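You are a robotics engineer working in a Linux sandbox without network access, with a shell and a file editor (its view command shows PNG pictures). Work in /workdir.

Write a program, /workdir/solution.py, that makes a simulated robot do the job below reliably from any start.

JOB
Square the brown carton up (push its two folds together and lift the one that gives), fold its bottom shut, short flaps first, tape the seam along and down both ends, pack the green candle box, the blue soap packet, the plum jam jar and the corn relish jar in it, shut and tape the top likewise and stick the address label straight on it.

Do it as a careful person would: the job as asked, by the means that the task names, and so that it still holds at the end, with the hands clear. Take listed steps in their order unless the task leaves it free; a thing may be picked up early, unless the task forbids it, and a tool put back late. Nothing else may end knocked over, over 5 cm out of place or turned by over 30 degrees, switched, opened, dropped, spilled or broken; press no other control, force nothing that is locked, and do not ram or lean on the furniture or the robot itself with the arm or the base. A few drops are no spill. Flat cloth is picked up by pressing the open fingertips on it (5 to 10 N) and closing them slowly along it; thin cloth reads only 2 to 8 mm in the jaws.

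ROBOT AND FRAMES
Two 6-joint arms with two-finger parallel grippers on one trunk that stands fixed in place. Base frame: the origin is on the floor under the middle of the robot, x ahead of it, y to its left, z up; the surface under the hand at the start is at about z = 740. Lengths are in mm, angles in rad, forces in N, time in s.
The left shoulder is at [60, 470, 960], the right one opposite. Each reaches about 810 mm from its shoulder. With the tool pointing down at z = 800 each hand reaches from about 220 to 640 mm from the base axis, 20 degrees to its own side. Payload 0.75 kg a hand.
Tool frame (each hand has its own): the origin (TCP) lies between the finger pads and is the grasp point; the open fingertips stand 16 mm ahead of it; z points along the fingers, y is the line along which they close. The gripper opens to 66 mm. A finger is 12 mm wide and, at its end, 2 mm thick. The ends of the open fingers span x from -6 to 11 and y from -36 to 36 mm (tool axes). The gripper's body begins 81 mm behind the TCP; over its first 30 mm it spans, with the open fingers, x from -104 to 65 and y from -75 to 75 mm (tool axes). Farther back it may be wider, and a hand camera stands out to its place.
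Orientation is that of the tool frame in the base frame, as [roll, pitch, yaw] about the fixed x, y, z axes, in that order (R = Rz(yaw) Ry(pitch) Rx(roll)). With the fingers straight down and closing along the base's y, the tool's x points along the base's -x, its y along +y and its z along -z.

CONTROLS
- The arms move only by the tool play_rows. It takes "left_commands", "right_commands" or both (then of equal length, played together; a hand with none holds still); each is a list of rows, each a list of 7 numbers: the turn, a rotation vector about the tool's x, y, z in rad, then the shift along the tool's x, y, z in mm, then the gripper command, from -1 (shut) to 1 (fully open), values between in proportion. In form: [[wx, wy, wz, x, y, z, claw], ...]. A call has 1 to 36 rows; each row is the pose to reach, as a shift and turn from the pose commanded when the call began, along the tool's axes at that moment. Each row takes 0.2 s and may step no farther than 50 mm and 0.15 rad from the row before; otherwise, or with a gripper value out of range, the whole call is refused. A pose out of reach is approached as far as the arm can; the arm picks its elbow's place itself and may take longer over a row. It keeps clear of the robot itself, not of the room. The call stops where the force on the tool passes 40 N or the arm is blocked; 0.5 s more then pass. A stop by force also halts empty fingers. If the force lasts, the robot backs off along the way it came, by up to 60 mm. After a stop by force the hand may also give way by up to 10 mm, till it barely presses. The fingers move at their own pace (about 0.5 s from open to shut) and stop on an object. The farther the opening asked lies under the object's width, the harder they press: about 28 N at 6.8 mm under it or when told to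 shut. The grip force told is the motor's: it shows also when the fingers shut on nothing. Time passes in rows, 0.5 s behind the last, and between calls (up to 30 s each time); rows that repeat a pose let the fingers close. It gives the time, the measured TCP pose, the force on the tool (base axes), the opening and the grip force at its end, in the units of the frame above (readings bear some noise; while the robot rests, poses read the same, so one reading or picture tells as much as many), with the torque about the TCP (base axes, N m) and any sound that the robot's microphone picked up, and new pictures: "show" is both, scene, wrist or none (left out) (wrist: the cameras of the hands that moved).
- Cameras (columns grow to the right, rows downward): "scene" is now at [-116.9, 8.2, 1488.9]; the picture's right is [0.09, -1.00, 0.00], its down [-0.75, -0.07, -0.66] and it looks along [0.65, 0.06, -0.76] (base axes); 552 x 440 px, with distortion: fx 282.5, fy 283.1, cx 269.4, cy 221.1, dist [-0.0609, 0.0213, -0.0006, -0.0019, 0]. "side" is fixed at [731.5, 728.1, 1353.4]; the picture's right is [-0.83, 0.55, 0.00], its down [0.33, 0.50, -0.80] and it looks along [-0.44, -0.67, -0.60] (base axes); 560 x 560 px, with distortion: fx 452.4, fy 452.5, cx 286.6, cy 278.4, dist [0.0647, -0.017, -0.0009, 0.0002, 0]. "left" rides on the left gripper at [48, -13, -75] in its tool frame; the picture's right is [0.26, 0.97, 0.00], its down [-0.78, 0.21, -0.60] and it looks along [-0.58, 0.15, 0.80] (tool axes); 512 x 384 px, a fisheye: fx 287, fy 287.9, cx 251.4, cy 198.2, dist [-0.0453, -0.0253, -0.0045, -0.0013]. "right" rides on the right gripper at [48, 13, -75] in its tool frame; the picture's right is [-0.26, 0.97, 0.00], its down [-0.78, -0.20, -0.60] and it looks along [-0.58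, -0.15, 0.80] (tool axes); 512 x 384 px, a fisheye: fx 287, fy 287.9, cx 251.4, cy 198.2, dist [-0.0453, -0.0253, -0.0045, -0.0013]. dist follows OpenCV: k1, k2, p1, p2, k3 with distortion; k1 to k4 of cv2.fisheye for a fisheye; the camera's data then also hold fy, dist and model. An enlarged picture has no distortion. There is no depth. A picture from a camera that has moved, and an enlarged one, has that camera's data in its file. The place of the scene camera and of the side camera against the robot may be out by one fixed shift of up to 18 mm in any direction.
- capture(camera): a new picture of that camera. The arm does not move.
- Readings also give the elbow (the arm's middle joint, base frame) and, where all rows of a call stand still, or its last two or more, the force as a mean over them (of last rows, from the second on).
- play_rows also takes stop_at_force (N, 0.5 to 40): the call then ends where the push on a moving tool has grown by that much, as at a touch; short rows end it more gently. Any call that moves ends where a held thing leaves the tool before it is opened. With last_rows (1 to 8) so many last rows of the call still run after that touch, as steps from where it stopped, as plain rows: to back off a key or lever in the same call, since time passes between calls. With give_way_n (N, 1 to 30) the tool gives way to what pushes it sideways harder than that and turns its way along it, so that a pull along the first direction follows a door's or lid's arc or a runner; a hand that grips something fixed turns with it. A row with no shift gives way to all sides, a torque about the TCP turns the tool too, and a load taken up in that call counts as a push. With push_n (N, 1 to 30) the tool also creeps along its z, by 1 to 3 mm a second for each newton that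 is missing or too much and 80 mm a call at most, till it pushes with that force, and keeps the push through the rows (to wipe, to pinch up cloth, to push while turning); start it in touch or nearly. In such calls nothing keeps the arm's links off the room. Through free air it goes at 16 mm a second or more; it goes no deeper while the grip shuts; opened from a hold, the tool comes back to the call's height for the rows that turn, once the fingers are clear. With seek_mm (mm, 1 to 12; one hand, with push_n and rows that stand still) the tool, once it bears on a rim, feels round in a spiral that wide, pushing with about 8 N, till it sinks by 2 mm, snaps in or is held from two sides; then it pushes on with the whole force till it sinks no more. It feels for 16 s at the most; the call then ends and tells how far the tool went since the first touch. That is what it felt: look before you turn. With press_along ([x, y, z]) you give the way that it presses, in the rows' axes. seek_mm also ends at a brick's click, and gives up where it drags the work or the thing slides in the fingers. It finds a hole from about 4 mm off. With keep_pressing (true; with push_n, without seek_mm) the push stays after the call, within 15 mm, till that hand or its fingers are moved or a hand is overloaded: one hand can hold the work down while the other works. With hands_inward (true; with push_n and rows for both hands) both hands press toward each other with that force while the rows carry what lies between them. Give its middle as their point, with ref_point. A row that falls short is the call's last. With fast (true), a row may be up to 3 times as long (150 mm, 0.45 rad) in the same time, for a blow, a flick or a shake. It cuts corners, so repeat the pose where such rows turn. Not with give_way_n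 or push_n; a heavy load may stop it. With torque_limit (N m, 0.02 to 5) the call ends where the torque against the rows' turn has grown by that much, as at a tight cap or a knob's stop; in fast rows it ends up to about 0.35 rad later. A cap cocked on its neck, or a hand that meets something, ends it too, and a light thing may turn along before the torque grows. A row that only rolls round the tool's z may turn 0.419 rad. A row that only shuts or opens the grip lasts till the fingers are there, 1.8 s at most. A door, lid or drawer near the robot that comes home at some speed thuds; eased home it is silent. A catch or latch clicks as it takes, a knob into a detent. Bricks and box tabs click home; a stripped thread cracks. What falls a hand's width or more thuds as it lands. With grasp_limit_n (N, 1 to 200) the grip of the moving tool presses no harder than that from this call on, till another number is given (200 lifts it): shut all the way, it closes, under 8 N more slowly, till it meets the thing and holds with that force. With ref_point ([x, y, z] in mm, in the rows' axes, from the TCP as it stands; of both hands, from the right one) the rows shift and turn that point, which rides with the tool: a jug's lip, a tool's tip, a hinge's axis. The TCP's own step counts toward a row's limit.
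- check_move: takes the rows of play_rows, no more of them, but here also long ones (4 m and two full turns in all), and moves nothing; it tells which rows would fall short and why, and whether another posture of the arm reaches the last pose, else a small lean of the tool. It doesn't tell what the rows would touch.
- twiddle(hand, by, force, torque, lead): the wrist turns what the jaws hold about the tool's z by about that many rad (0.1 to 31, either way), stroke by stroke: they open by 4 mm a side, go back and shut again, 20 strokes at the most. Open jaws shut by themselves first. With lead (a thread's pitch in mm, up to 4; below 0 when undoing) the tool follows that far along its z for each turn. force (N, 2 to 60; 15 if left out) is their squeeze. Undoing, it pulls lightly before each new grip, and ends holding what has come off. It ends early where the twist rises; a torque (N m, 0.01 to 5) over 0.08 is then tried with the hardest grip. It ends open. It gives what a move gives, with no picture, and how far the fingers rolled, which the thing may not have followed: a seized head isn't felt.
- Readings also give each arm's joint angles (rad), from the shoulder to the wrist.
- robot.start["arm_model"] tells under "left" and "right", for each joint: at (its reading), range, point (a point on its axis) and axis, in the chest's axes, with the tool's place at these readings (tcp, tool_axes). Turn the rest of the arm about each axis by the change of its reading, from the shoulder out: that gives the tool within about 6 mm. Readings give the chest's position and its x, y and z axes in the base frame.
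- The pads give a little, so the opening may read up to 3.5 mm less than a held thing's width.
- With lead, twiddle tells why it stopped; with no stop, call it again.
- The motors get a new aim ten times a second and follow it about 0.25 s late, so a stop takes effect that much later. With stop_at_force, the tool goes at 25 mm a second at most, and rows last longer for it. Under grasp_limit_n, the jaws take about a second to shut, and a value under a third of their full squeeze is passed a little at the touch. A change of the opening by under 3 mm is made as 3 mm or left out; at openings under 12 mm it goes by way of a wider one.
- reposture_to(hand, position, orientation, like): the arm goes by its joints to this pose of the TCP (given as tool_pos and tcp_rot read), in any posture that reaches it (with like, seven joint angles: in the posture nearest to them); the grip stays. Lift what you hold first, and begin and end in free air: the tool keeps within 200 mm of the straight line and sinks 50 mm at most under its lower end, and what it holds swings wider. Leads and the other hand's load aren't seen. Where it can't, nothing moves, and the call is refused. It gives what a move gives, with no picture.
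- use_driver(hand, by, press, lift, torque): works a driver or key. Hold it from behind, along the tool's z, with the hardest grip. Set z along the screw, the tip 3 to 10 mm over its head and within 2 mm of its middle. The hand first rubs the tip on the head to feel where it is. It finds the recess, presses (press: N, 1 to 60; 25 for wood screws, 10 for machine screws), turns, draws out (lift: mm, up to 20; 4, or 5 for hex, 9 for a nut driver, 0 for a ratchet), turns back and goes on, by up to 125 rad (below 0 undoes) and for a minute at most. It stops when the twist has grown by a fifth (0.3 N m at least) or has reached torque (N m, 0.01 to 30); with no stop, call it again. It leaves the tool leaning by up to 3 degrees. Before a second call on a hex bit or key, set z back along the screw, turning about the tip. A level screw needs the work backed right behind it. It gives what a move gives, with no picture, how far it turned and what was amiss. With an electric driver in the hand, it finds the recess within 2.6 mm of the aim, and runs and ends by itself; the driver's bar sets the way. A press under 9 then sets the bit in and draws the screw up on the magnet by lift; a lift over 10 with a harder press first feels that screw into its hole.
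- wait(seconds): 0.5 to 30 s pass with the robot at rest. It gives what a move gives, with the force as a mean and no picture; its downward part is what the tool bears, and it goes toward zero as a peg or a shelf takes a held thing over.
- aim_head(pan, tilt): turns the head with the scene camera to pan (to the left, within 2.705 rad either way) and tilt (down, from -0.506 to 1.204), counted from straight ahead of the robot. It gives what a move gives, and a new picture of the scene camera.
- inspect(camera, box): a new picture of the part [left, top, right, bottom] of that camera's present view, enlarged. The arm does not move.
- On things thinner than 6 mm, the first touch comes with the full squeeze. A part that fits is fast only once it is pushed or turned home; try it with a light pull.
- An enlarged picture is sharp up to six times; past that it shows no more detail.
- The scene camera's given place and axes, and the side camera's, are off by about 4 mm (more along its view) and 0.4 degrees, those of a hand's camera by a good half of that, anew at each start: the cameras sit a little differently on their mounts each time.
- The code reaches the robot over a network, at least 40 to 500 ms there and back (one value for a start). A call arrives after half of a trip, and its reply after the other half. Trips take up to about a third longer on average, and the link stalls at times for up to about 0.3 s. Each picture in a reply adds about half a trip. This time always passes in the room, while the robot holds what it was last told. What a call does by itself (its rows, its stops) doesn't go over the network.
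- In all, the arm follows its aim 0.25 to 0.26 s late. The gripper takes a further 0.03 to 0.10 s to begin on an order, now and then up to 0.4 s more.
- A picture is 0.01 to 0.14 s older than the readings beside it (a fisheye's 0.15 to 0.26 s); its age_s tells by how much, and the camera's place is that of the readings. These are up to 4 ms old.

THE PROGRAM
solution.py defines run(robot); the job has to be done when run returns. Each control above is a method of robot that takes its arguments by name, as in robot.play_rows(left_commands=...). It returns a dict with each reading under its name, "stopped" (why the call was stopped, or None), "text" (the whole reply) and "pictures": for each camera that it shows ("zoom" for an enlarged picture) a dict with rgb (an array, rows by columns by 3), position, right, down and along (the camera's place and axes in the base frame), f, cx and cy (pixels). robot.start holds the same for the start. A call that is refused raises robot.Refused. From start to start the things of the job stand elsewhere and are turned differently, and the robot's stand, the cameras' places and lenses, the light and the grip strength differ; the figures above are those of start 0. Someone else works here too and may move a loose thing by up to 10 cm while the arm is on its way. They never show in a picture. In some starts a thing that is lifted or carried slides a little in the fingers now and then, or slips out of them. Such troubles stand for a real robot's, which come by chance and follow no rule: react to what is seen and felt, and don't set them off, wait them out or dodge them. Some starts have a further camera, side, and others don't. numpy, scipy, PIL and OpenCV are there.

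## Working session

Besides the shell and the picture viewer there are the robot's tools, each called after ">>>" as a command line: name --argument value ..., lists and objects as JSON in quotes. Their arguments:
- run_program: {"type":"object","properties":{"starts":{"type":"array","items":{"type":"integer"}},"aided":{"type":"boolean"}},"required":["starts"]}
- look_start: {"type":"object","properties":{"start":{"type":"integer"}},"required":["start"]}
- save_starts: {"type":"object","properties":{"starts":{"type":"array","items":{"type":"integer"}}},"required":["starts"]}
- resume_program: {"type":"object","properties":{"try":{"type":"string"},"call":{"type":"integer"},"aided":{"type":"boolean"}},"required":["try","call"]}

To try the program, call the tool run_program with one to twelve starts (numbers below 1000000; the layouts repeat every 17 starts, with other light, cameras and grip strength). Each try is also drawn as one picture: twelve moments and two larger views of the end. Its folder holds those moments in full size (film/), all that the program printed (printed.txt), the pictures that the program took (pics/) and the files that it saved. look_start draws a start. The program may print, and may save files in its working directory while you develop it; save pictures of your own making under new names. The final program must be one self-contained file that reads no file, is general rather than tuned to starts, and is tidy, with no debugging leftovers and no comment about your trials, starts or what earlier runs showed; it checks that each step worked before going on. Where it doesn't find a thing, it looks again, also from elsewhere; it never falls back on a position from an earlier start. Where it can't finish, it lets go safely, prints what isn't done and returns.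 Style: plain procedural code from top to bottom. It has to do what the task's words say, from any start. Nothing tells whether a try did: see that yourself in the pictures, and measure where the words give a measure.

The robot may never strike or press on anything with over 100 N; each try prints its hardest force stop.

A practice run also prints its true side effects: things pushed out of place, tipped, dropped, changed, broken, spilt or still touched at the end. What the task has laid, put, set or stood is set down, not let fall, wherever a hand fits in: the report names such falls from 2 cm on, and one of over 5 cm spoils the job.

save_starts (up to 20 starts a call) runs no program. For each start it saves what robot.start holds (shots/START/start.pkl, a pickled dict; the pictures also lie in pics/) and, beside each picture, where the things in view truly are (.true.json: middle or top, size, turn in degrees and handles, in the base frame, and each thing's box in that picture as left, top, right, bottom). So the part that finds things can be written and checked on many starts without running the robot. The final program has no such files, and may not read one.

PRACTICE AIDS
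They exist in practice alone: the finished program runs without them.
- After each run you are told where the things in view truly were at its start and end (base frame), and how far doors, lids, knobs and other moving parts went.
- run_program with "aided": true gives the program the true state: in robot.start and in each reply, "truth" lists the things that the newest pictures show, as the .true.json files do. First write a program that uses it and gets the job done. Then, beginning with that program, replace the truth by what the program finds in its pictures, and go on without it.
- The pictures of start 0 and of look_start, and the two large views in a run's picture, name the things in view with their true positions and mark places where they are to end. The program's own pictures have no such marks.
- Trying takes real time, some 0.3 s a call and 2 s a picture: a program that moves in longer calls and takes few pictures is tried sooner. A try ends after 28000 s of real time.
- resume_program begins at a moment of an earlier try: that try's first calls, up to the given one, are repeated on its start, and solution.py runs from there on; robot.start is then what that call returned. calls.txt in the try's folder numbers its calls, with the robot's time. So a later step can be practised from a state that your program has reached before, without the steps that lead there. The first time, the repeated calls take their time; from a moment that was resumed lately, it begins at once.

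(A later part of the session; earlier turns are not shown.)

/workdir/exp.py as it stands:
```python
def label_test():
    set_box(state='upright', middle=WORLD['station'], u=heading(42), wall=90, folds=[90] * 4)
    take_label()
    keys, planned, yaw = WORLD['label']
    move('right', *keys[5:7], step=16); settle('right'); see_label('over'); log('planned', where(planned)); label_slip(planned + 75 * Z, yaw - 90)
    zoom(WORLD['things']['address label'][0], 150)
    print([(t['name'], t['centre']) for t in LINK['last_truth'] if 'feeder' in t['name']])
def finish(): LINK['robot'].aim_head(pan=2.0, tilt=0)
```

```bash
cd /workdir && export OMP_NUM_THREADS=1 && rm exp.py && python3 final.py go; wc solution.py; python3 -m pyflakes solution.py 2>&1 | head; diff fallback_132.py solution.py; cp solution.py final_137.py
```

```text
undefined set()
unused {'run'}
long [] lines 2517 semicolons []
differs from source: ['@@ -543 +543 @@', "-    return {'position': np.array(raw['position'], float), 'f': f, 'middle': middle, 'axes': np.c_[raw['right'], raw['down'], raw['along']], 'rgb': rg", "+    return {'position': np.array(raw['position'], float), 'f': f, 'middle': middle, 'axes': np.c_[raw['right'], raw['down'], raw['along']], 'size': n"]
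  2517  14701 109658 solution.py
python3.13: No module named pyflakes
2172,2173c2172,2174
<     carton = WORLD['blocks']['carton']
<     close = 'jar' not in name and distance_to_block(WORLD['things'][name][0], carton) < 70
---
>     centre, half, R = WORLD['blocks']['carton']
>     close = 'jar' not in name and distance_to_block(WORLD['things'][name][0], (centre, half, R)) < 70
>     carton = centre, half + 20 * X, R  # the upright short flaps do not give way as the long ones do
2317,2318c2318,2324
<     WORLD['label'] = keys, at(0, LABEL_PLACE, 0), yaw_of(WORLD['box']['u'])
<     move('right', *[shifted(keys[1], 3 * Z, opening) for opening in (20, 20, 0, 0, 0)])
---
>     ahead = heading(WORLD['things']['address label'][1] + 90)
>     for back in (0, 4, 8):  # jaws that do not shut have caught the feeder's bar as well
>         jaws('right', 20)
>         WORLD['label'] = keys, at(back, LABEL_PLACE, 0), yaw_of(WORLD['box']['u'])
>         move('right', *[shifted(keys[1], 3 * Z - back * ahead, opening) for opening in (20, 20, 0, 0, 0, 0)])
>         if gap('right') < 2.8:
>             break
```

>>> run_program --starts '[189,190,191,192,194,196,198,199,200,201,202,203]'

```text
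start 189: the program ran to its end; ended at 1245 s after 668 calls; force stops 0; side effects: none; picture: runs/137_start189/film.png
truly, at the start (base frame, mm): green candle box middle [463.0, 357.0, 760.0], turned -48.0 degrees; brown carton inside top [382.0, 7.0, 828.0], turned -86.0 degrees; blue soap packet middle [468.0, 209.0, 755.0], turned 14.0 degrees; plum jam jar middle [332.0, 316.0, 773.0], turned -75.0 degrees; corn relish jar middle [377.0, 233.0, 773.0], turned -95.0 degrees; address label middle [472.0, -403.0, 815.0], turned -129.0 degrees; brown carton back bottom flap middle [345.0, -166.0, 752.0], turned to 0.0 degrees (shut 90.0, open 0.0); brown carton front bottom flap middle [332.0, 4.0, 742.0], turned to 0.0 degrees (shut 90.0, open 0.0); brown carton left bottom flap middle [334.0, 39.0, 749.0], turned to 0.0 degrees (shut 90.0, open 0.0); brown carton right bottom flap middle [351.0, -201.0, 745.0], turned to -0.0 degrees (shut 90.0, open 0.0); brown carton back wall middle [439.0, -159.0, 752.0], turned to 178.0 degrees (shut 90.0, open 0.0); brown carton left wall middle [423.0, 46.0, 749.0], turned to 2.0 degrees (shut 90.0, open 0.0); brown carton right wall middle [441.0, -194.0, 745.0], turned to 2.0 degrees (shut 90.0, open 0.0); brown carton back top flap middle [532.0, -152.0, 752.0], turned to 0.0 degrees (shut 90.0, open 0.0); brown carton front top flap middle [520.0, 17.0, 742.0], turned to 0.0 degrees (shut 90.0, open 0.0); brown carton left top flap middle [513.0, 52.0, 749.0], turned to 0.0 degrees (shut 90.0, open 0.0)
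truly, at the end (base frame, mm): brown carton middle [345.0, 79.0, 792.0], turned 37.0 degrees; green candle box middle [455.0, -11.0, 767.0], turned 39.0 degrees; brown carton inside top [397.0, 9.0, 748.0], turned 37.0 degrees; blue soap packet middle [465.0, -17.0, 802.0], turned -143.0 degrees; plum jam jar middle [439.0, 63.0, 781.0], turned -97.0 degrees; corn relish jar middle [384.0, 22.0, 777.0], turned -87.0 degrees; address label middle [428.0, -24.0, 845.0], turned -53.0 degrees; label feeder middle [493.0, -419.0, 777.0], turned -129.0 degrees
truly, parts that move: brown carton back bottom flap turns from 90 (shut) to 0 (open) degrees: 0 at the start, -12.6 to 90.3 on the way, 90 at the end; brown carton front bottom flap turns from 90 (shut) to 0 (open) degrees: 0 at the start, -0.6 to 90.5 on the way, 90 at the end; brown carton left bottom flap turns from 90 (shut) to 0 (open) degrees: 0 at the start, 0 to 172 on the way, 89.7 at the end; brown carton right bottom flap turns from 90 (shut) to 0 (open) degrees: -0 at the start, -0 to 172 on the way, 89.7 at the end; brown carton back wall turns from 90 (shut) to 0 (open) degrees: 178 at the start, 45 to 178 on the way, 89.7 at the end; brown carton left wall turns from 90 (shut) to 0 (open) degrees: 2 at the start, 2 to 135 on the way, 90.3 at the end; brown carton right wall turns from 90 (shut) to 0 (open) degrees: 2 at the start, 2 to 135 on the way, 90.3 at the end; brown carton back top flap turns from 90 (shut) to 0 (open) degrees: 0 at the start, -81.6 to 90.3 on the way, 90.2 at the end
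seal: stopped in row 7 (left hand): the held thing left the tool; the commanded pose is now the measured one
the right hand cannot get at its work
The carton is packed, taped and labelled.

start 190: the program ran to its end; ended at 1085 s after 579 calls; force stops 0; side effects: none; picture: runs/137_start190/film.png
truly, at the start (base frame, mm): brown carton middle [415.0, 5.0, 742.0], turned -90.0 degrees; green candle box middle [415.0, 325.0, 760.0], turned 98.0 degrees; brown carton inside top [370.0, 5.0, 828.0], turned -90.0 degrees; blue soap packet middle [410.0, 198.0, 755.0], turned -4.0 degrees; plum jam jar middle [311.0, 368.0, 773.0], turned 159.0 degrees; corn relish jar middle [305.0, 205.0, 773.0], turned -90.0 degrees; address label middle [495.0, -400.0, 815.0], turned -90.0 degrees; brown carton back bottom flap middle [321.0, -165.0, 752.0], turned to 0.0 degrees (shut 90.0, open 0.0); brown carton back wall middle [415.0, -165.0, 752.0], turned to 178.0 degrees (shut 90.0, open 0.0); brown carton front bottom flap middle [321.0, 5.0, 742.0], turned to 0.0 degrees (shut 90.0, open 0.0); brown carton left bottom flap middle [325.0, 40.0, 749.0], turned to 0.0 degrees (shut 90.0, open 0.0); brown carton left wall middle [415.0, 40.0, 749.0], turned to 2.0 degrees (shut 90.0, open 0.0); brown carton back top flap middle [509.0, -165.0, 752.0], turned to 0.0 degrees (shut 90.0, open 0.0); brown carton front top flap middle [509.0, 5.0, 742.0], turned to 0.0 degrees (shut 90.0, open 0.0); brown carton left top flap middle [505.0, 40.0, 749.0], turned to 0.0 degrees (shut 90.0, open 0.0); red tape gun middle [550.0, 306.0, 769.0], turned -82.0 degrees
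truly, at the end (base frame, mm): brown carton middle [314.0, 86.0, 792.0], turned 41.0 degrees; green candle box middle [431.0, 2.0, 767.0], turned -136.0 degrees; brown carton inside top [371.0, 21.0, 748.0], turned 41.0 degrees; blue soap packet middle [437.0, 3.0, 802.0], turned -136.0 degrees; plum jam jar middle [409.0, 83.0, 781.0], turned 110.0 degrees; corn relish jar middle [356.0, 37.0, 777.0], turned -109.0 degrees; address label middle [400.0, -7.0, 845.0], turned -48.0 degrees; label feeder middle [521.0, -400.0, 777.0], turned -90.0 degrees
truly, parts that move: brown carton back bottom flap turns from 90 (shut) to 0 (open) degrees: 0 at the start, -13.1 to 90.3 on the way, 90 at the end; brown carton back wall turns from 90 (shut) to 0 (open) degrees: 178 at the start, 45 to 178 on the way, 91.7 at the end; brown carton front bottom flap turns from 90 (shut) to 0 (open) degrees: 0 at the start, -1.7 to 90.4 on the way, 90 at the end; brown carton left bottom flap turns from 90 (shut) to 0 (open) degrees: 0 at the start, 0 to 172 on the way, 89.7 at the end; brown carton left wall turns from 90 (shut) to 0 (open) degrees: 2 at the start, 2 to 135 on the way, 88.3 at the end; brown carton back top flap turns from 90 (shut) to 0 (open) degrees: 0 at the start, -80.4 to 90.3 on the way, 90.2 at the end; brown carton front top flap turns from 90 (shut) to 0 (open) degrees: 0 at the start, -84.2 to 90.3 on the way, 90.1 at the end; brown carton left top flap turns from 90 (shut) to 0 (open) degrees: 0 at the start, 0 to 160.3 on the way, 92.2 at the end
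The carton is packed, taped and labelled.

start 191: the program ran to its end; ended at 1123 s after 609 calls; force stops 0; side effects: none; picture: runs/137_start191/film.png
truly, at the start (base frame, mm): brown carton middle [339.0, 39.0, 742.0], turned -77.0 degrees; green candle box middle [309.0, 364.0, 760.0], turned -99.0 degrees; brown carton inside top [296.0, 29.0, 828.0], turned -77.0 degrees; blue soap packet middle [314.0, 245.0, 755.0], turned 4.0 degrees; plum jam jar middle [228.0, 348.0, 773.0], turned 45.0 degrees; corn relish jar middle [223.0, 235.0, 773.0], turned -61.0 degrees; address label middle [408.0, -361.0, 815.0], turned -88.0 degrees; brown carton back wall middle [378.0, -127.0, 752.0], turned to 178.0 degrees (shut 90.0, open 0.0); brown carton back bottom flap middle [286.0, -148.0, 752.0], turned to 0.0 degrees (shut 90.0, open 0.0); brown carton right wall middle [386.0, -161.0, 745.0], turned to 2.0 degrees (shut 90.0, open 0.0); brown carton back top flap middle [469.0, -105.0, 752.0], turned to 0.0 degrees (shut 90.0, open 0.0); brown carton right bottom flap middle [298.0, -181.0, 745.0], turned to -0.0 degrees (shut 90.0, open 0.0); brown carton left wall middle [331.0, 73.0, 749.0], turned to 2.0 degrees (shut 90.0, open 0.0); brown carton front bottom flap middle [248.0, 17.0, 742.0], turned to 0.0 degrees (shut 90.0, open 0.0); brown carton right top flap middle [473.0, -140.0, 745.0], turned to -0.0 degrees (shut 90.0, open 0.0); red tape gun middle [451.0, 422.0, 769.0], turned -97.0 degrees
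truly, at the end (base frame, mm): brown carton middle [319.0, 73.0, 792.0], turned 49.0 degrees; green candle box middle [448.0, 11.0, 767.0], turned 49.0 degrees; brown carton inside top [384.0, 16.0, 748.0], turned 49.0 degrees; blue soap packet middle [451.0, 6.0, 802.0], turned -132.0 degrees; plum jam jar middle [412.0, 82.0, 781.0], turned -83.0 degrees; corn relish jar middle [368.0, 29.0, 777.0], turned -12.0 degrees; address label middle [417.0, -9.0, 845.0], turned -39.0 degrees; red tape gun middle [449.0, 420.0, 769.0], turned -96.0 degrees; label feeder middle [434.0, -360.0, 777.0], turned -88.0 degrees
truly, parts that move: brown carton back wall turns from 90 (shut) to 0 (open) degrees: 178 at the start, 45 to 178 on the way, 89.7 at the end; brown carton back bottom flap turns from 90 (shut) to 0 (open) degrees: 0 at the start, -13.3 to 90.5 on the way, 90 at the end; brown carton right wall turns from 90 (shut) to 0 (open) degrees: 2 at the start, 2 to 135 on the way, 90.3 at the end; brown carton back top flap turns from 90 (shut) to 0 (open) degrees: 0 at the start, -74.5 to 90.3 on the way, 90.2 at the end; brown carton right bottom flap turns from 90 (shut) to 0 (open) degrees: -0 at the start, -0 to 172 on the way, 89.7 at the end; brown carton left wall turns from 90 (shut) to 0 (open) degrees: 2 at the start, 2 to 135 on the way, 90.3 at the end; brown carton front bottom flap turns from 90 (shut) to 0 (open) degrees: 0 at the start, -0.8 to 90.6 on the way, 90 at the end; brown carton right top flap turns from 90 (shut) to 0 (open) degrees: -0 at the start, -0.4 to 103.3 on the way, 90 at the end
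The carton is packed, taped and labelled.

start 192: the program ran to its end; ended at 1124 s after 628 calls; force stops 0; side effects: none; picture: runs/137_start192/film.png
truly, at the start (base frame, mm): brown carton middle [315.0, 105.0, 742.0], turned -90.0 degrees; green candle box middle [301.0, 426.0, 760.0], turned 119.0 degrees; brown carton inside top [270.0, 105.0, 828.0], turned -90.0 degrees; blue soap packet middle [302.0, 311.0, 755.0], turned -111.0 degrees; plum jam jar middle [205.0, 405.0, 773.0], turned -90.0 degrees; corn relish jar middle [205.0, 305.0, 773.0], turned -90.0 degrees; address label middle [395.0, -300.0, 815.0], turned -90.0 degrees; label feeder middle [421.0, -300.0, 777.0], turned -90.0 degrees; red tape gun middle [450.0, 406.0, 769.0], turned -82.0 degrees; brown carton left wall middle [315.0, 140.0, 749.0], turned to 2.0 degrees (shut 90.0, open 0.0)
truly, at the end (base frame, mm): brown carton middle [307.0, 99.0, 792.0], turned 44.0 degrees; green candle box middle [436.0, 22.0, 767.0], turned 46.0 degrees; brown carton inside top [367.0, 37.0, 748.0], turned 44.0 degrees; blue soap packet middle [440.0, 26.0, 802.0], turned 45.0 degrees; plum jam jar middle [405.0, 102.0, 781.0], turned 134.0 degrees; corn relish jar middle [349.0, 51.0, 777.0], turned -46.0 degrees; address label middle [400.0, 10.0, 845.0], turned -43.0 degrees; red tape gun middle [455.0, 423.0, 769.0], turned -88.0 degrees; label feeder middle [421.0, -300.0, 777.0], turned -90.0 degrees
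truly, parts that move: brown carton left wall turns from 90 (shut) to 0 (open) degrees: 2 at the start, 2 to 135 on the way, 88.3 at the end; brown carton left top flap turns from 90 (shut) to 0 (open) degrees: 0 at the start, 0 to 160.6 on the way, 90.8 at the end; brown carton front top flap turns from 90 (shut) to 0 (open) degrees: 0 at the start, -85 to 90.3 on the way, 90.1 at the end; brown carton left bottom flap turns from 90 (shut) to 0 (open) degrees: 0 at the start, 0 to 171.9 on the way, 89.7 at the end; brown carton front bottom flap turns from 90 (shut) to 0 (open) degrees: 0 at the start, -0.6 to 90.4 on the way, 90 at the end; brown carton back wall turns from 90 (shut) to 0 (open) degrees: 178 at the start, 45 to 178 on the way, 91.7 at the end; brown carton back top flap turns from 90 (shut) to 0 (open) degrees: 0 at the start, -77.5 to 90.3 on the way, 90.2 at the end; brown carton right wall turns from 90 (shut) to 0 (open) degrees: 2 at the start, 2 to 129.2 on the way, 88.3 at the end
The carton is packed, taped and labelled.

start 194: the program ran to its end; ended at 1376 s after 605 calls; force stops 0; side effects: none; picture: runs/137_start194/film.png
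truly, at the start (base frame, mm): brown carton middle [403.0, 64.0, 742.0], turned -90.0 degrees; green candle box middle [413.0, 453.0, 760.0], turned -109.0 degrees; brown carton inside top [358.0, 64.0, 828.0], turned -90.0 degrees; blue soap packet middle [441.0, 319.0, 755.0], turned -40.0 degrees; plum jam jar middle [288.0, 420.0, 773.0], turned -90.0 degrees; corn relish jar middle [305.0, 323.0, 773.0], turned -60.0 degrees; address label middle [471.0, -297.0, 815.0], turned -98.0 degrees; brown carton front bottom flap middle [309.0, 65.0, 742.0], turned to 0.0 degrees (shut 90.0, open 0.0); brown carton left bottom flap middle [313.0, 100.0, 749.0], turned to 0.0 degrees (shut 90.0, open 0.0); brown carton back bottom flap middle [307.0, -105.0, 752.0], turned to 0.0 degrees (shut 90.0, open 0.0); brown carton left wall middle [403.0, 99.0, 749.0], turned to 2.0 degrees (shut 90.0, open 0.0); brown carton back wall middle [401.0, -106.0, 752.0], turned to 178.0 degrees (shut 90.0, open 0.0); red tape gun middle [586.0, 428.0, 769.0], turned -95.0 degrees; brown carton left top flap middle [493.0, 98.0, 749.0], turned to 0.0 degrees (shut 90.0, open 0.0); brown carton front top flap middle [496.0, 63.0, 742.0], turned to 0.0 degrees (shut 90.0, open 0.0); brown carton back top flap middle [495.0, -107.0, 752.0], turned to 0.0 degrees (shut 90.0, open 0.0)
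truly, at the end (base frame, mm): brown carton middle [319.0, 81.0, 792.0], turned 41.0 degrees; green candle box middle [442.0, 1.0, 767.0], turned 41.0 degrees; brown carton inside top [376.0, 15.0, 748.0], turned 41.0 degrees; blue soap packet middle [446.0, 5.0, 802.0], turned -137.0 degrees; plum jam jar middle [412.0, 80.0, 781.0], turned -172.0 degrees; corn relish jar middle [357.0, 32.0, 777.0], turned -19.0 degrees; address label middle [408.0, -12.0, 845.0], turned -47.0 degrees; label feeder middle [497.0, -300.0, 777.0], turned -98.0 degrees; red tape gun middle [584.0, 427.0, 769.0], turned -94.0 degrees
truly, parts that move: brown carton front bottom flap turns from 90 (shut) to 0 (open) degrees: 0 at the start, -1.1 to 90.4 on the way, 90 at the end; brown carton left bottom flap turns from 90 (shut) to 0 (open) degrees: 0 at the start, 0 to 172 on the way, 89.7 at the end; brown carton back bottom flap turns from 90 (shut) to 0 (open) degrees: 0 at the start, -18.1 to 90.3 on the way, 90 at the end; brown carton left wall turns from 90 (shut) to 0 (open) degrees: 2 at the start, 2 to 135 on the way, 87.9 at the end; brown carton back wall turns from 90 (shut) to 0 (open) degrees: 178 at the start, 45 to 178 on the way, 92.1 at the end; brown carton left top flap turns from 90 (shut) to 0 (open) degrees: 0 at the start, -0.1 to 160.9 on the way, 92.6 at the end; brown carton front top flap turns from 90 (shut) to 0 (open) degrees: 0 at the start, -85 to 90.3 on the way, 90.1 at the end; brown carton back top flap turns from 90 (shut) to 0 (open) degrees: 0 at the start, -80.3 to 90.3 on the way, 90.2 at the end
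seal: stopped in row 6 (left hand): the held thing left the tool; the commanded pose is now the measured one
The carton is packed, taped and labelled.

start 196: the program ran to its end; ended at 1659 s after 847 calls; force stops 0; side effects: none; picture: runs/137_start196/film.png
truly, at the start (base frame, mm): brown carton middle [466.0, -82.0, 742.0], turned -109.0 degrees; green candle box middle [473.0, 333.0, 760.0], turned -102.0 degrees; brown carton inside top [424.0, -68.0, 828.0], turned -109.0 degrees; blue soap packet middle [472.0, 110.0, 755.0], turned -12.0 degrees; plum jam jar middle [369.0, 322.0, 773.0], turned -14.0 degrees; corn relish jar middle [360.0, 135.0, 773.0], turned 38.0 degrees; address label middle [574.0, -412.0, 815.0], turned -79.0 degrees; brown carton front bottom flap middle [377.0, -52.0, 742.0], turned to 0.0 degrees (shut 90.0, open 0.0); brown carton back bottom flap middle [322.0, -213.0, 752.0], turned to 0.0 degrees (shut 90.0, open 0.0); brown carton back wall middle [411.0, -243.0, 752.0], turned to 178.0 degrees (shut 90.0, open 0.0); brown carton left bottom flap middle [392.0, -20.0, 749.0], turned to 0.0 degrees (shut 90.0, open 0.0); brown carton left wall middle [477.0, -49.0, 749.0], turned to 2.0 degrees (shut 90.0, open 0.0); brown carton right bottom flap middle [315.0, -247.0, 745.0], turned to -0.0 degrees (shut 90.0, open 0.0); brown carton front top flap middle [555.0, -112.0, 742.0], turned to 0.0 degrees (shut 90.0, open 0.0); brown carton back top flap middle [500.0, -273.0, 752.0], turned to 0.0 degrees (shut 90.0, open 0.0); brown carton left top flap middle [562.0, -78.0, 749.0], turned to 0.0 degrees (shut 90.0, open 0.0)
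truly, at the end (base frame, mm): brown carton middle [317.0, 77.0, 792.0], turned 49.0 degrees; green candle box middle [449.0, 11.0, 767.0], turned -130.0 degrees; brown carton inside top [383.0, 20.0, 748.0], turned 49.0 degrees; blue soap packet middle [448.0, 6.0, 802.0], turned -132.0 degrees; plum jam jar middle [408.0, 83.0, 781.0], turned -26.0 degrees; corn relish jar middle [360.0, 32.0, 777.0], turned 87.0 degrees; address label middle [413.0, -9.0, 845.0], turned -42.0 degrees; label feeder middle [599.0, -407.0, 777.0], turned -79.0 degrees
truly, parts that move: brown carton front bottom flap turns from 90 (shut) to 0 (open) degrees: 0 at the start, -0.7 to 90.5 on the way, 90 at the end; brown carton back bottom flap turns from 90 (shut) to 0 (open) degrees: 0 at the start, -13.9 to 90.4 on the way, 90 at the end; brown carton back wall turns from 90 (shut) to 0 (open) degrees: 178 at the start, 45 to 178 on the way, 89 at the end; brown carton left bottom flap turns from 90 (shut) to 0 (open) degrees: 0 at the start, 0 to 172 on the way, 89.7 at the end; brown carton left wall turns from 90 (shut) to 0 (open) degrees: 2 at the start, 2 to 135 on the way, 91 at the end; brown carton right bottom flap turns from 90 (shut) to 0 (open) degrees: -0 at the start, -0 to 172 on the way, 89.7 at the end; brown carton front top flap turns from 90 (shut) to 0 (open) degrees: 0 at the start, -85.4 to 90.3 on the way, 89.9 at the end; brown carton back top flap turns from 90 (shut) to 0 (open) degrees: 0 at the start, -78.4 to 90.3 on the way, 90 at the end
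The carton is packed, taped and labelled.

start 198: the program ran to its end; ended at 1174 s after 571 calls; force stops 0; side effects: none; picture: runs/137_start198/film.png
truly, at the start (base frame, mm): brown carton middle [322.0, 52.0, 742.0], turned -80.0 degrees; green candle box middle [359.0, 437.0, 760.0], turned -92.0 degrees; brown carton inside top [278.0, 45.0, 828.0], turned -80.0 degrees; blue soap packet middle [363.0, 340.0, 755.0], turned -1.0 degrees; plum jam jar middle [282.0, 440.0, 773.0], turned -179.0 degrees; corn relish jar middle [273.0, 312.0, 773.0], turned -25.0 degrees; address label middle [407.0, -308.0, 815.0], turned -123.0 degrees; brown carton left wall middle [316.0, 87.0, 749.0], turned to 2.0 degrees (shut 90.0, open 0.0); brown carton left bottom flap middle [227.0, 72.0, 749.0], turned to 0.0 degrees (shut 90.0, open 0.0); brown carton front bottom flap middle [229.0, 37.0, 742.0], turned to 0.0 degrees (shut 90.0, open 0.0); brown carton back wall middle [351.0, -115.0, 752.0], turned to 178.0 degrees (shut 90.0, open 0.0); brown carton left top flap middle [405.0, 102.0, 749.0], turned to 0.0 degrees (shut 90.0, open 0.0); brown carton back bottom flap middle [258.0, -131.0, 752.0], turned to 0.0 degrees (shut 90.0, open 0.0); brown carton front top flap middle [414.0, 68.0, 742.0], turned to 0.0 degrees (shut 90.0, open 0.0); brown carton back top flap middle [443.0, -99.0, 752.0], turned to 0.0 degrees (shut 90.0, open 0.0); red tape gun middle [517.0, 445.0, 769.0], turned -100.0 degrees
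truly, at the end (base frame, mm): brown carton middle [319.0, 84.0, 792.0], turned 39.0 degrees; green candle box middle [432.0, -3.0, 767.0], turned 37.0 degrees; brown carton inside top [374.0, 17.0, 748.0], turned 39.0 degrees; blue soap packet middle [435.0, -7.0, 802.0], turned 39.0 degrees; plum jam jar middle [413.0, 77.0, 781.0], turned 99.0 degrees; corn relish jar middle [360.0, 35.0, 777.0], turned 15.0 degrees; address label middle [407.0, -9.0, 845.0], turned -49.0 degrees; label feeder middle [429.0, -322.0, 777.0], turned -123.0 degrees; red tape gun middle [513.0, 447.0, 769.0], turned -99.0 degrees
truly, parts that move: brown carton left wall turns from 90 (shut) to 0 (open) degrees: 2 at the start, 2 to 135 on the way, 89.5 at the end; brown carton left bottom flap turns from 90 (shut) to 0 (open) degrees: 0 at the start, 0 to 172 on the way, 89.7 at the end; brown carton front bottom flap turns from 90 (shut) to 0 (open) degrees: 0 at the start, -1 to 90.6 on the way, 90 at the end; brown carton back wall turns from 90 (shut) to 0 (open) degrees: 178 at the start, 45 to 178 on the way, 90.5 at the end; brown carton left top flap turns from 90 (shut) to 0 (open) degrees: 0 at the start, 0 to 162.5 on the way, 92.6 at the end; brown carton back bottom flap turns from 90 (shut) to 0 (open) degrees: 0 at the start, -12.8 to 90.5 on the way, 90 at the end; brown carton front top flap turns from 90 (shut) to 0 (open) degrees: 0 at the start, -85.4 to 90.3 on the way, 90.1 at the end; brown carton back top flap turns from 90 (shut) to 0 (open) degrees: 0 at the start, -87.5 to 90.4 on the way, 90.3 at the end
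The carton is packed, taped and labelled.

start 199: the program ran to its end; ended at 1054 s after 569 calls; force stops 0; side effects: none; picture: runs/137_start199/film.png
truly, at the start (base frame, mm): brown carton middle [393.0, 115.0, 742.0], turned -89.0 degrees; green candle box middle [403.0, 466.0, 760.0], turned 85.0 degrees; brown carton inside top [349.0, 114.0, 828.0], turned -89.0 degrees; blue soap packet middle [370.0, 341.0, 755.0], turned 16.0 degrees; plum jam jar middle [307.0, 489.0, 773.0], turned -89.0 degrees; corn relish jar middle [279.0, 276.0, 773.0], turned -155.0 degrees; address label middle [428.0, -322.0, 815.0], turned -59.0 degrees; brown carton back wall middle [397.0, -55.0, 752.0], turned to 178.0 degrees (shut 90.0, open 0.0); brown carton back bottom flap middle [303.0, -57.0, 752.0], turned to 0.0 degrees (shut 90.0, open 0.0); brown carton right wall middle [397.0, -90.0, 745.0], turned to 2.0 degrees (shut 90.0, open 0.0); brown carton front bottom flap middle [299.0, 113.0, 742.0], turned to 0.0 degrees (shut 90.0, open 0.0); brown carton back top flap middle [490.0, -53.0, 752.0], turned to 0.0 degrees (shut 90.0, open 0.0); brown carton left wall middle [393.0, 150.0, 749.0], turned to 2.0 degrees (shut 90.0, open 0.0); brown carton left bottom flap middle [303.0, 148.0, 749.0], turned to 0.0 degrees (shut 90.0, open 0.0); brown carton right top flap middle [487.0, -88.0, 745.0], turned to -0.0 degrees (shut 90.0, open 0.0); brown carton front top flap middle [487.0, 117.0, 742.0], turned to 0.0 degrees (shut 90.0, open 0.0)
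truly, at the end (base frame, mm): brown carton middle [322.0, 73.0, 792.0], turned 41.0 degrees; green candle box middle [444.0, -8.0, 767.0], turned -137.0 degrees; blue soap packet middle [450.0, -8.0, 802.0], turned 44.0 degrees; plum jam jar middle [413.0, 65.0, 781.0], turned -137.0 degrees; corn relish jar middle [360.0, 21.0, 777.0], turned -113.0 degrees; address label middle [404.0, -21.0, 845.0], turned -48.0 degrees; label feeder middle [450.0, -308.0, 777.0], turned -59.0 degrees; red tape gun middle [546.0, 405.0, 769.0], turned -88.0 degrees
truly, parts that move: brown carton back wall turns from 90 (shut) to 0 (open) degrees: 178 at the start, 45 to 178 on the way, 90.1 at the end; brown carton back bottom flap turns from 90 (shut) to 0 (open) degrees: 0 at the start, -14.5 to 90.3 on the way, 90 at the end; brown carton right wall turns from 90 (shut) to 0 (open) degrees: 2 at the start, 2 to 135 on the way, 89.9 at the end; brown carton front bottom flap turns from 90 (shut) to 0 (open) degrees: 0 at the start, -0.2 to 90.6 on the way, 90 at the end; brown carton back top flap turns from 90 (shut) to 0 (open) degrees: 0 at the start, -81.3 to 90.3 on the way, 90.2 at the end; brown carton left wall turns from 90 (shut) to 0 (open) degrees: 2 at the start, 2 to 135 on the way, 89.9 at the end; brown carton left bottom flap turns from 90 (shut) to 0 (open) degrees: 0 at the start, 0 to 170.6 on the way, 89.7 at the end; brown carton right top flap turns from 90 (shut) to 0 (open) degrees: -0 at the start, -0.4 to 103.8 on the way, 90 at the end
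The carton is packed, taped and labelled.

start 200: the program ran to its end; ended at 1146 s after 633 calls; force stops 0; side effects: none; picture: runs/137_start200/film.png
truly, at the start (base frame, mm): green candle box middle [461.0, 463.0, 760.0], turned -77.0 degrees; brown carton inside top [425.0, 98.0, 828.0], turned -109.0 degrees; blue soap packet middle [373.0, 302.0, 755.0], turned 78.0 degrees; plum jam jar middle [478.0, 327.0, 773.0], turned 92.0 degrees; corn relish jar middle [337.0, 486.0, 773.0], turned 129.0 degrees; address label middle [430.0, -314.0, 815.0], turned -68.0 degrees; label feeder middle [454.0, -304.0, 777.0], turned -68.0 degrees; brown carton left bottom flap middle [394.0, 146.0, 749.0], turned to 0.0 degrees (shut 90.0, open 0.0); red tape gun middle [603.0, 406.0, 769.0], turned -88.0 degrees; brown carton front bottom flap middle [379.0, 114.0, 742.0], turned to 0.0 degrees (shut 90.0, open 0.0); brown carton left wall middle [479.0, 117.0, 749.0], turned to 2.0 degrees (shut 90.0, open 0.0); brown carton left top flap middle [564.0, 87.0, 749.0], turned to 0.0 degrees (shut 90.0, open 0.0)
truly, at the end (base frame, mm): brown carton middle [339.0, 93.0, 792.0], turned 45.0 degrees; green candle box middle [464.0, 20.0, 767.0], turned 46.0 degrees; brown carton inside top [400.0, 32.0, 748.0], turned 45.0 degrees; blue soap packet middle [468.0, 20.0, 802.0], turned 45.0 degrees; plum jam jar middle [428.0, 92.0, 781.0], turned 80.0 degrees; corn relish jar middle [382.0, 48.0, 777.0], turned 116.0 degrees; address label middle [436.0, 3.0, 845.0], turned -44.0 degrees; label feeder middle [454.0, -304.0, 777.0], turned -68.0 degrees
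truly, parts that move: brown carton left bottom flap turns from 90 (shut) to 0 (open) degrees: 0 at the start, 0 to 172 on the way, 90.4 at the end; brown carton front bottom flap turns from 90 (shut) to 0 (open) degrees: 0 at the start, -0.9 to 90.7 on the way, 90 at the end; brown carton left wall turns from 90 (shut) to 0 (open) degrees: 2 at the start, 2 to 135 on the way, 90.3 at the end; brown carton left top flap turns from 90 (shut) to 0 (open) degrees: 0 at the start, 0 to 162.9 on the way, 91.8 at the end; brown carton back wall turns from 90 (shut) to 0 (open) degrees: 178 at the start, 45 to 178 on the way, 89.7 at the end; brown carton back bottom flap turns from 90 (shut) to 0 (open) degrees: 0 at the start, -13 to 90.5 on the way, 90 at the end; brown carton right wall turns from 90 (shut) to 0 (open) degrees: 2 at the start, 2 to 135 on the way, 90.3 at the end; brown carton right bottom flap turns from 90 (shut) to 0 (open) degrees: -0 at the start, -0 to 172 on the way, 89.7 at the end
pack: stopped in row 5 (left hand): the held thing left the tool; the commanded pose is now the measured one
The carton is packed, taped and labelled.

start 201: the program ran to its end; ended at 1155 s after 585 calls; force stops 0; side effects: none; picture: runs/137_start201/film.png
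truly, at the start (base frame, mm): brown carton middle [348.0, -29.0, 742.0], turned -78.0 degrees; green candle box middle [390.0, 375.0, 760.0], turned 84.0 degrees; brown carton inside top [305.0, -39.0, 828.0], turned -78.0 degrees; blue soap packet middle [288.0, 239.0, 755.0], turned 179.0 degrees; plum jam jar middle [315.0, 392.0, 773.0], turned -75.0 degrees; corn relish jar middle [335.0, 171.0, 773.0], turned -80.0 degrees; address label middle [536.0, -420.0, 815.0], turned -112.0 degrees; brown carton left bottom flap middle [253.0, -15.0, 749.0], turned to 0.0 degrees (shut 90.0, open 0.0); brown carton front bottom flap middle [257.0, -50.0, 742.0], turned to 0.0 degrees (shut 90.0, open 0.0); brown carton left wall middle [341.0, 5.0, 749.0], turned to 2.0 degrees (shut 90.0, open 0.0); brown carton back bottom flap middle [293.0, -216.0, 752.0], turned to 0.0 degrees (shut 90.0, open 0.0); brown carton back wall middle [385.0, -195.0, 752.0], turned to 178.0 degrees (shut 90.0, open 0.0); brown carton left top flap middle [428.0, 24.0, 749.0], turned to 0.0 degrees (shut 90.0, open 0.0); brown carton right bottom flap middle [305.0, -249.0, 745.0], turned to -0.0 degrees (shut 90.0, open 0.0); brown carton front top flap middle [440.0, -9.0, 742.0], turned to 0.0 degrees (shut 90.0, open 0.0); brown carton right wall middle [393.0, -230.0, 745.0], turned to 2.0 degrees (shut 90.0, open 0.0)
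truly, at the end (base frame, mm): brown carton middle [322.0, 70.0, 792.0], turned 42.0 degrees; green candle box middle [445.0, -5.0, 767.0], turned 43.0 degrees; brown carton inside top [381.0, 6.0, 748.0], turned 42.0 degrees; blue soap packet middle [453.0, -11.0, 802.0], turned 41.0 degrees; plum jam jar middle [419.0, 66.0, 781.0], turned -95.0 degrees; corn relish jar middle [364.0, 15.0, 777.0], turned -38.0 degrees; address label middle [414.0, -23.0, 845.0], turned -47.0 degrees; label feeder middle [561.0, -430.0, 777.0], turned -112.0 degrees
truly, parts that move: brown carton left bottom flap turns from 90 (shut) to 0 (open) degrees: 0 at the start, 0 to 172 on the way, 91 at the end; brown carton front bottom flap turns from 90 (shut) to 0 (open) degrees: 0 at the start, -0.9 to 90.7 on the way, 90 at the end; brown carton left wall turns from 90 (shut) to 0 (open) degrees: 2 at the start, 2 to 135 on the way, 89.8 at the end; brown carton back bottom flap turns from 90 (shut) to 0 (open) degrees: 0 at the start, -13 to 90.6 on the way, 90 at the end; brown carton back wall turns from 90 (shut) to 0 (open) degrees: 178 at the start, 45 to 178 on the way, 90.2 at the end; brown carton left top flap turns from 90 (shut) to 0 (open) degrees: 0 at the start, 0 to 163.3 on the way, 93.1 at the end; brown carton right bottom flap turns from 90 (shut) to 0 (open) degrees: -0 at the start, -0 to 172 on the way, 89.7 at the end; brown carton front top flap turns from 90 (shut) to 0 (open) degrees: 0 at the start, -86.2 to 90.3 on the way, 90.1 at the end
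The carton is packed, taped and labelled.

start 202: the program ran to its end; ended at 1118 s after 609 calls; force stops 0; side effects: none; picture: runs/137_start202/film.png
truly, at the start (base frame, mm): brown carton middle [345.0, 48.0, 742.0], turned -75.0 degrees; green candle box middle [300.0, 455.0, 760.0], turned -8.0 degrees; brown carton inside top [302.0, 36.0, 828.0], turned -75.0 degrees; blue soap packet middle [450.0, 298.0, 755.0], turned -113.0 degrees; plum jam jar middle [313.0, 335.0, 773.0], turned -75.0 degrees; corn relish jar middle [274.0, 252.0, 773.0], turned -113.0 degrees; address label middle [401.0, -343.0, 815.0], turned -126.0 degrees; brown carton back wall middle [389.0, -116.0, 752.0], turned to 178.0 degrees (shut 90.0, open 0.0); brown carton back bottom flap middle [299.0, -141.0, 752.0], turned to 0.0 degrees (shut 90.0, open 0.0); brown carton left wall middle [336.0, 81.0, 749.0], turned to 2.0 degrees (shut 90.0, open 0.0); brown carton front bottom flap middle [254.0, 23.0, 742.0], turned to 0.0 degrees (shut 90.0, open 0.0); brown carton back top flap middle [480.0, -92.0, 752.0], turned to 0.0 degrees (shut 90.0, open 0.0); brown carton left bottom flap middle [249.0, 58.0, 749.0], turned to 0.0 degrees (shut 90.0, open 0.0); brown carton front top flap middle [435.0, 72.0, 742.0], turned to 0.0 degrees (shut 90.0, open 0.0); brown carton left top flap middle [422.0, 105.0, 749.0], turned to 0.0 degrees (shut 90.0, open 0.0); leaflet middle [670.0, -142.0, 873.0], turned -95.0 degrees
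truly, at the end (base frame, mm): brown carton middle [316.0, 74.0, 792.0], turned 47.0 degrees; green candle box middle [441.0, 8.0, 767.0], turned -129.0 degrees; brown carton inside top [379.0, 14.0, 748.0], turned 47.0 degrees; blue soap packet middle [451.0, 2.0, 802.0], turned 49.0 degrees; plum jam jar middle [413.0, 82.0, 781.0], turned -88.0 degrees; corn relish jar middle [367.0, 29.0, 777.0], turned -96.0 degrees; address label middle [418.0, -11.0, 845.0], turned -42.0 degrees; label feeder middle [421.0, -358.0, 777.0], turned -126.0 degrees
truly, parts that move: brown carton back wall turns from 90 (shut) to 0 (open) degrees: 178 at the start, 45 to 178 on the way, 90.5 at the end; brown carton back bottom flap turns from 90 (shut) to 0 (open) degrees: 0 at the start, -13.1 to 90.4 on the way, 90 at the end; brown carton left wall turns from 90 (shut) to 0 (open) degrees: 2 at the start, 2 to 135 on the way, 89.5 at the end; brown carton front bottom flap turns from 90 (shut) to 0 (open) degrees: 0 at the start, -1.4 to 90.5 on the way, 90 at the end; brown carton back top flap turns from 90 (shut) to 0 (open) degrees: 0 at the start, -81.4 to 90.5 on the way, 90.3 at the end; brown carton left bottom flap turns from 90 (shut) to 0 (open) degrees: 0 at the start, 0 to 171 on the way, 89.7 at the end; brown carton front top flap turns from 90 (shut) to 0 (open) degrees: 0 at the start, -83 to 90.3 on the way, 90.1 at the end; brown carton left top flap turns from 90 (shut) to 0 (open) degrees: 0 at the start, 0 to 162.3 on the way, 93.5 at the end
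The carton is packed, taped and labelled.

start 203: the program ran to its end; ended at 1387 s after 741 calls; force stops 0; side effects: none; picture: runs/137_start203/film.png
truly, at the start (base frame, mm): brown carton middle [359.0, 124.0, 742.0], turned -88.0 degrees; green candle box middle [450.0, 439.0, 760.0], turned -88.0 degrees; brown carton inside top [315.0, 122.0, 828.0], turned -88.0 degrees; blue soap packet middle [396.0, 326.0, 755.0], turned 16.0 degrees; plum jam jar middle [299.0, 486.0, 773.0], turned -104.0 degrees; corn relish jar middle [288.0, 373.0, 773.0], turned 111.0 degrees; address label middle [448.0, -246.0, 815.0], turned -77.0 degrees; brown carton back wall middle [365.0, -46.0, 752.0], turned to 178.0 degrees (shut 90.0, open 0.0); brown carton back bottom flap middle [272.0, -49.0, 752.0], turned to 0.0 degrees (shut 90.0, open 0.0); brown carton back top flap middle [459.0, -42.0, 752.0], turned to 0.0 degrees (shut 90.0, open 0.0); brown carton left wall middle [358.0, 159.0, 749.0], turned to 2.0 degrees (shut 90.0, open 0.0); brown carton front bottom flap middle [266.0, 121.0, 742.0], turned to 0.0 degrees (shut 90.0, open 0.0); brown carton front top flap middle [453.0, 127.0, 742.0], turned to 0.0 degrees (shut 90.0, open 0.0); brown carton left bottom flap middle [268.0, 156.0, 749.0], turned to 0.0 degrees (shut 90.0, open 0.0); brown carton left top flap middle [448.0, 162.0, 749.0], turned to 0.0 degrees (shut 90.0, open 0.0); label feeder middle [474.0, -240.0, 777.0], turned -77.0 degrees
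truly, at the end (base frame, mm): brown carton middle [304.0, 95.0, 792.0], turned 44.0 degrees; green candle box middle [424.0, 13.0, 767.0], turned 47.0 degrees; brown carton inside top [364.0, 32.0, 748.0], turned 44.0 degrees; blue soap packet middle [423.0, 17.0, 802.0], turned 44.0 degrees; plum jam jar middle [395.0, 94.0, 781.0], turned -150.0 degrees; corn relish jar middle [346.0, 49.0, 777.0], turned 125.0 degrees; address label middle [392.0, 2.0, 845.0], turned -46.0 degrees; label feeder middle [540.0, -415.0, 777.0], turned -75.0 degrees; red tape gun middle [590.0, 496.0, 769.0], turned -94.0 degrees
truly, parts that move: brown carton back wall turns from 90 (shut) to 0 (open) degrees: 178 at the start, 45 to 178 on the way, 90.3 at the end; brown carton back bottom flap turns from 90 (shut) to 0 (open) degrees: 0 at the start, -18.6 to 90.6 on the way, 90 at the end; brown carton back top flap turns from 90 (shut) to 0 (open) degrees: 0 at the start, -77.9 to 90.3 on the way, 90.3 at the end; brown carton left wall turns from 90 (shut) to 0 (open) degrees: 2 at the start, 2 to 135 on the way, 89.7 at the end; brown carton front bottom flap turns from 90 (shut) to 0 (open) degrees: 0 at the start, -0.9 to 90.7 on the way, 90 at the end; brown carton front top flap turns from 90 (shut) to 0 (open) degrees: 0 at the start, -86.5 to 90.3 on the way, 90.1 at the end; brown carton left bottom flap turns from 90 (shut) to 0 (open) degrees: 0 at the start, -0.2 to 172 on the way, 89.7 at the end; brown carton left top flap turns from 90 (shut) to 0 (open) degrees: 0 at the start, 0 to 159.9 on the way, 92.5 at the end
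open_carton: the carton did not open
open_carton: the carton did not open
open_carton: the carton did not open
The carton is packed, taped and labelled.
```

View /workdir/runs/137_start203/film.png

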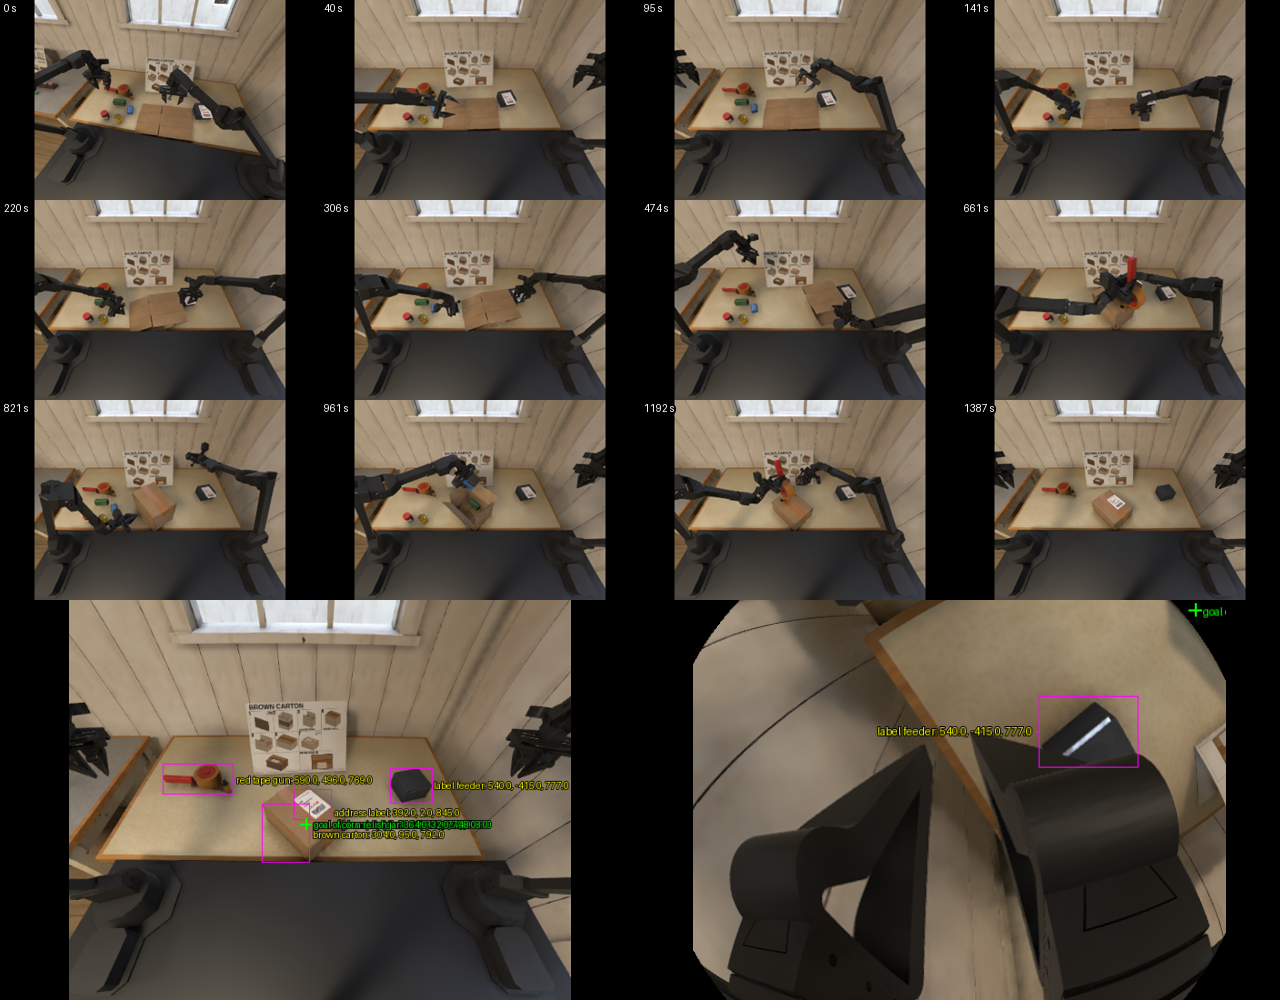

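```bash
cd /workdir && export OMP_NUM_THREADS=1 && python3 tmp/ends.py 137; cat tmp/ends.py | head -60; cat tmp/pic.py; cat runs/137_start203/printed.txt
```

```text
runs/137_start189 ['365_left.png', '675_left.png']
runs/137_start190 ['336_left.png', '578_left.png']
runs/137_start191 ['357_left.png', '613_left.png']
runs/137_start192 ['368_left.png', '635_left.png']
runs/137_start194 ['310_left.png', '609_left.png']
runs/137_start196 ['343_left.png', '644_left.png', '751_left.png', '854_left.png']
runs/137_start198 ['315_left.png', '575_left.png']
runs/137_start199 ['284_left.png', '550_left.png']
runs/137_start200 ['337_left.png', '632_left.png']
runs/137_start201 ['325_left.png', '585_left.png']
runs/137_start202 ['342_left.png', '606_left.png']
runs/137_start203 ['488_left.png', '744_left.png']
"""ends.py RUN: tmp/m.png finished cartons; tmp/m2.png tape checks (bottom head, bottom far end, top far end)"""
import sys,glob,json,numpy as np; from PIL import Image, ImageDraw
ds=sorted(glob.glob(f'runs/{sys.argv[1]}_*'))
def tile(f,box,size,tag):
    im=Image.open(f).convert('RGB').crop(box).resize(size,Image.LANCZOS); ImageDraw.Draw(im).text((3,3),tag,fill=(255,255,0)); return im
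def sheet(ims,cols,out):
    W,H=ims[0].size; M=Image.new('RGB',(W*cols,H*((len(ims)+cols-1)//cols)))
    for k,im in enumerate(ims): M.paste(im,(k%cols*W,k//cols*H))
    M.save(out)
sheet([tile(sorted(glob.glob(d+'/pics/*zoom.png'))[-2],(110,50,450,400),(340,350),d[-3:]) for d in ds],4,'tmp/m.png')
ims=[]
for d in ds:
    fs=sorted(glob.glob(d+'/pics/*.png')); far=[]
    for i,f in enumerate(fs):
        if f.endswith('left.png') and i>25:
            j=json.load(open(f[:-3]+'json'))
            if j['along'][1]<-0.55 and j['position'][2]>900 and j['position'][1]<340 and j['along'][2]>-0.72: far.append(i)
    print(d,[fs[i][-12:] for i in far])
    if not far: continue
    ims+=[tile(fs[far[0]+1],(110,50,450,420),(205,215),d[-3:]+' bottom'),tile(fs[far[0]],(100,30,420,365),(205,215),'far end'),tile(fs[far[-1]],(100,30,420,365),(205,215),'top far end')]
sheet(ims,9,'tmp/m2.png')
"""pic.py RUN START COLS SCALE call... : montage of the zooms taken at those calls"""
import sys,glob; sys.path.insert(0,'/workdir/tmp'); from mont import mont
def files(run,start,calls):
    d=glob.glob(f'/workdir/runs/{int(run):03d}_start{start}')[0]; L=[l.split() for l in open(d+'/calls.txt')]
    cs=[int(l[0]) for l in L if l[3] in('inspect','capture','aim_head')]; fs=[f for f in sorted(glob.glob(d+'/pics/*.png')) if '/000_' not in f]
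    m=dict(zip(cs[::-1],fs[::-1])); return [m[min(m,key=lambda k:abs(k-int(c)))] for c in calls]
if __name__=='__main__': mont(files(sys.argv[1],sys.argv[2],sys.argv[5:]),int(sys.argv[3]),'/workdir/tmp/m.png',float(sys.argv[4]))
open_carton: the carton did not open
open_carton: the carton did not open
open_carton: the carton did not open
The carton is packed, taped and labelled.
```

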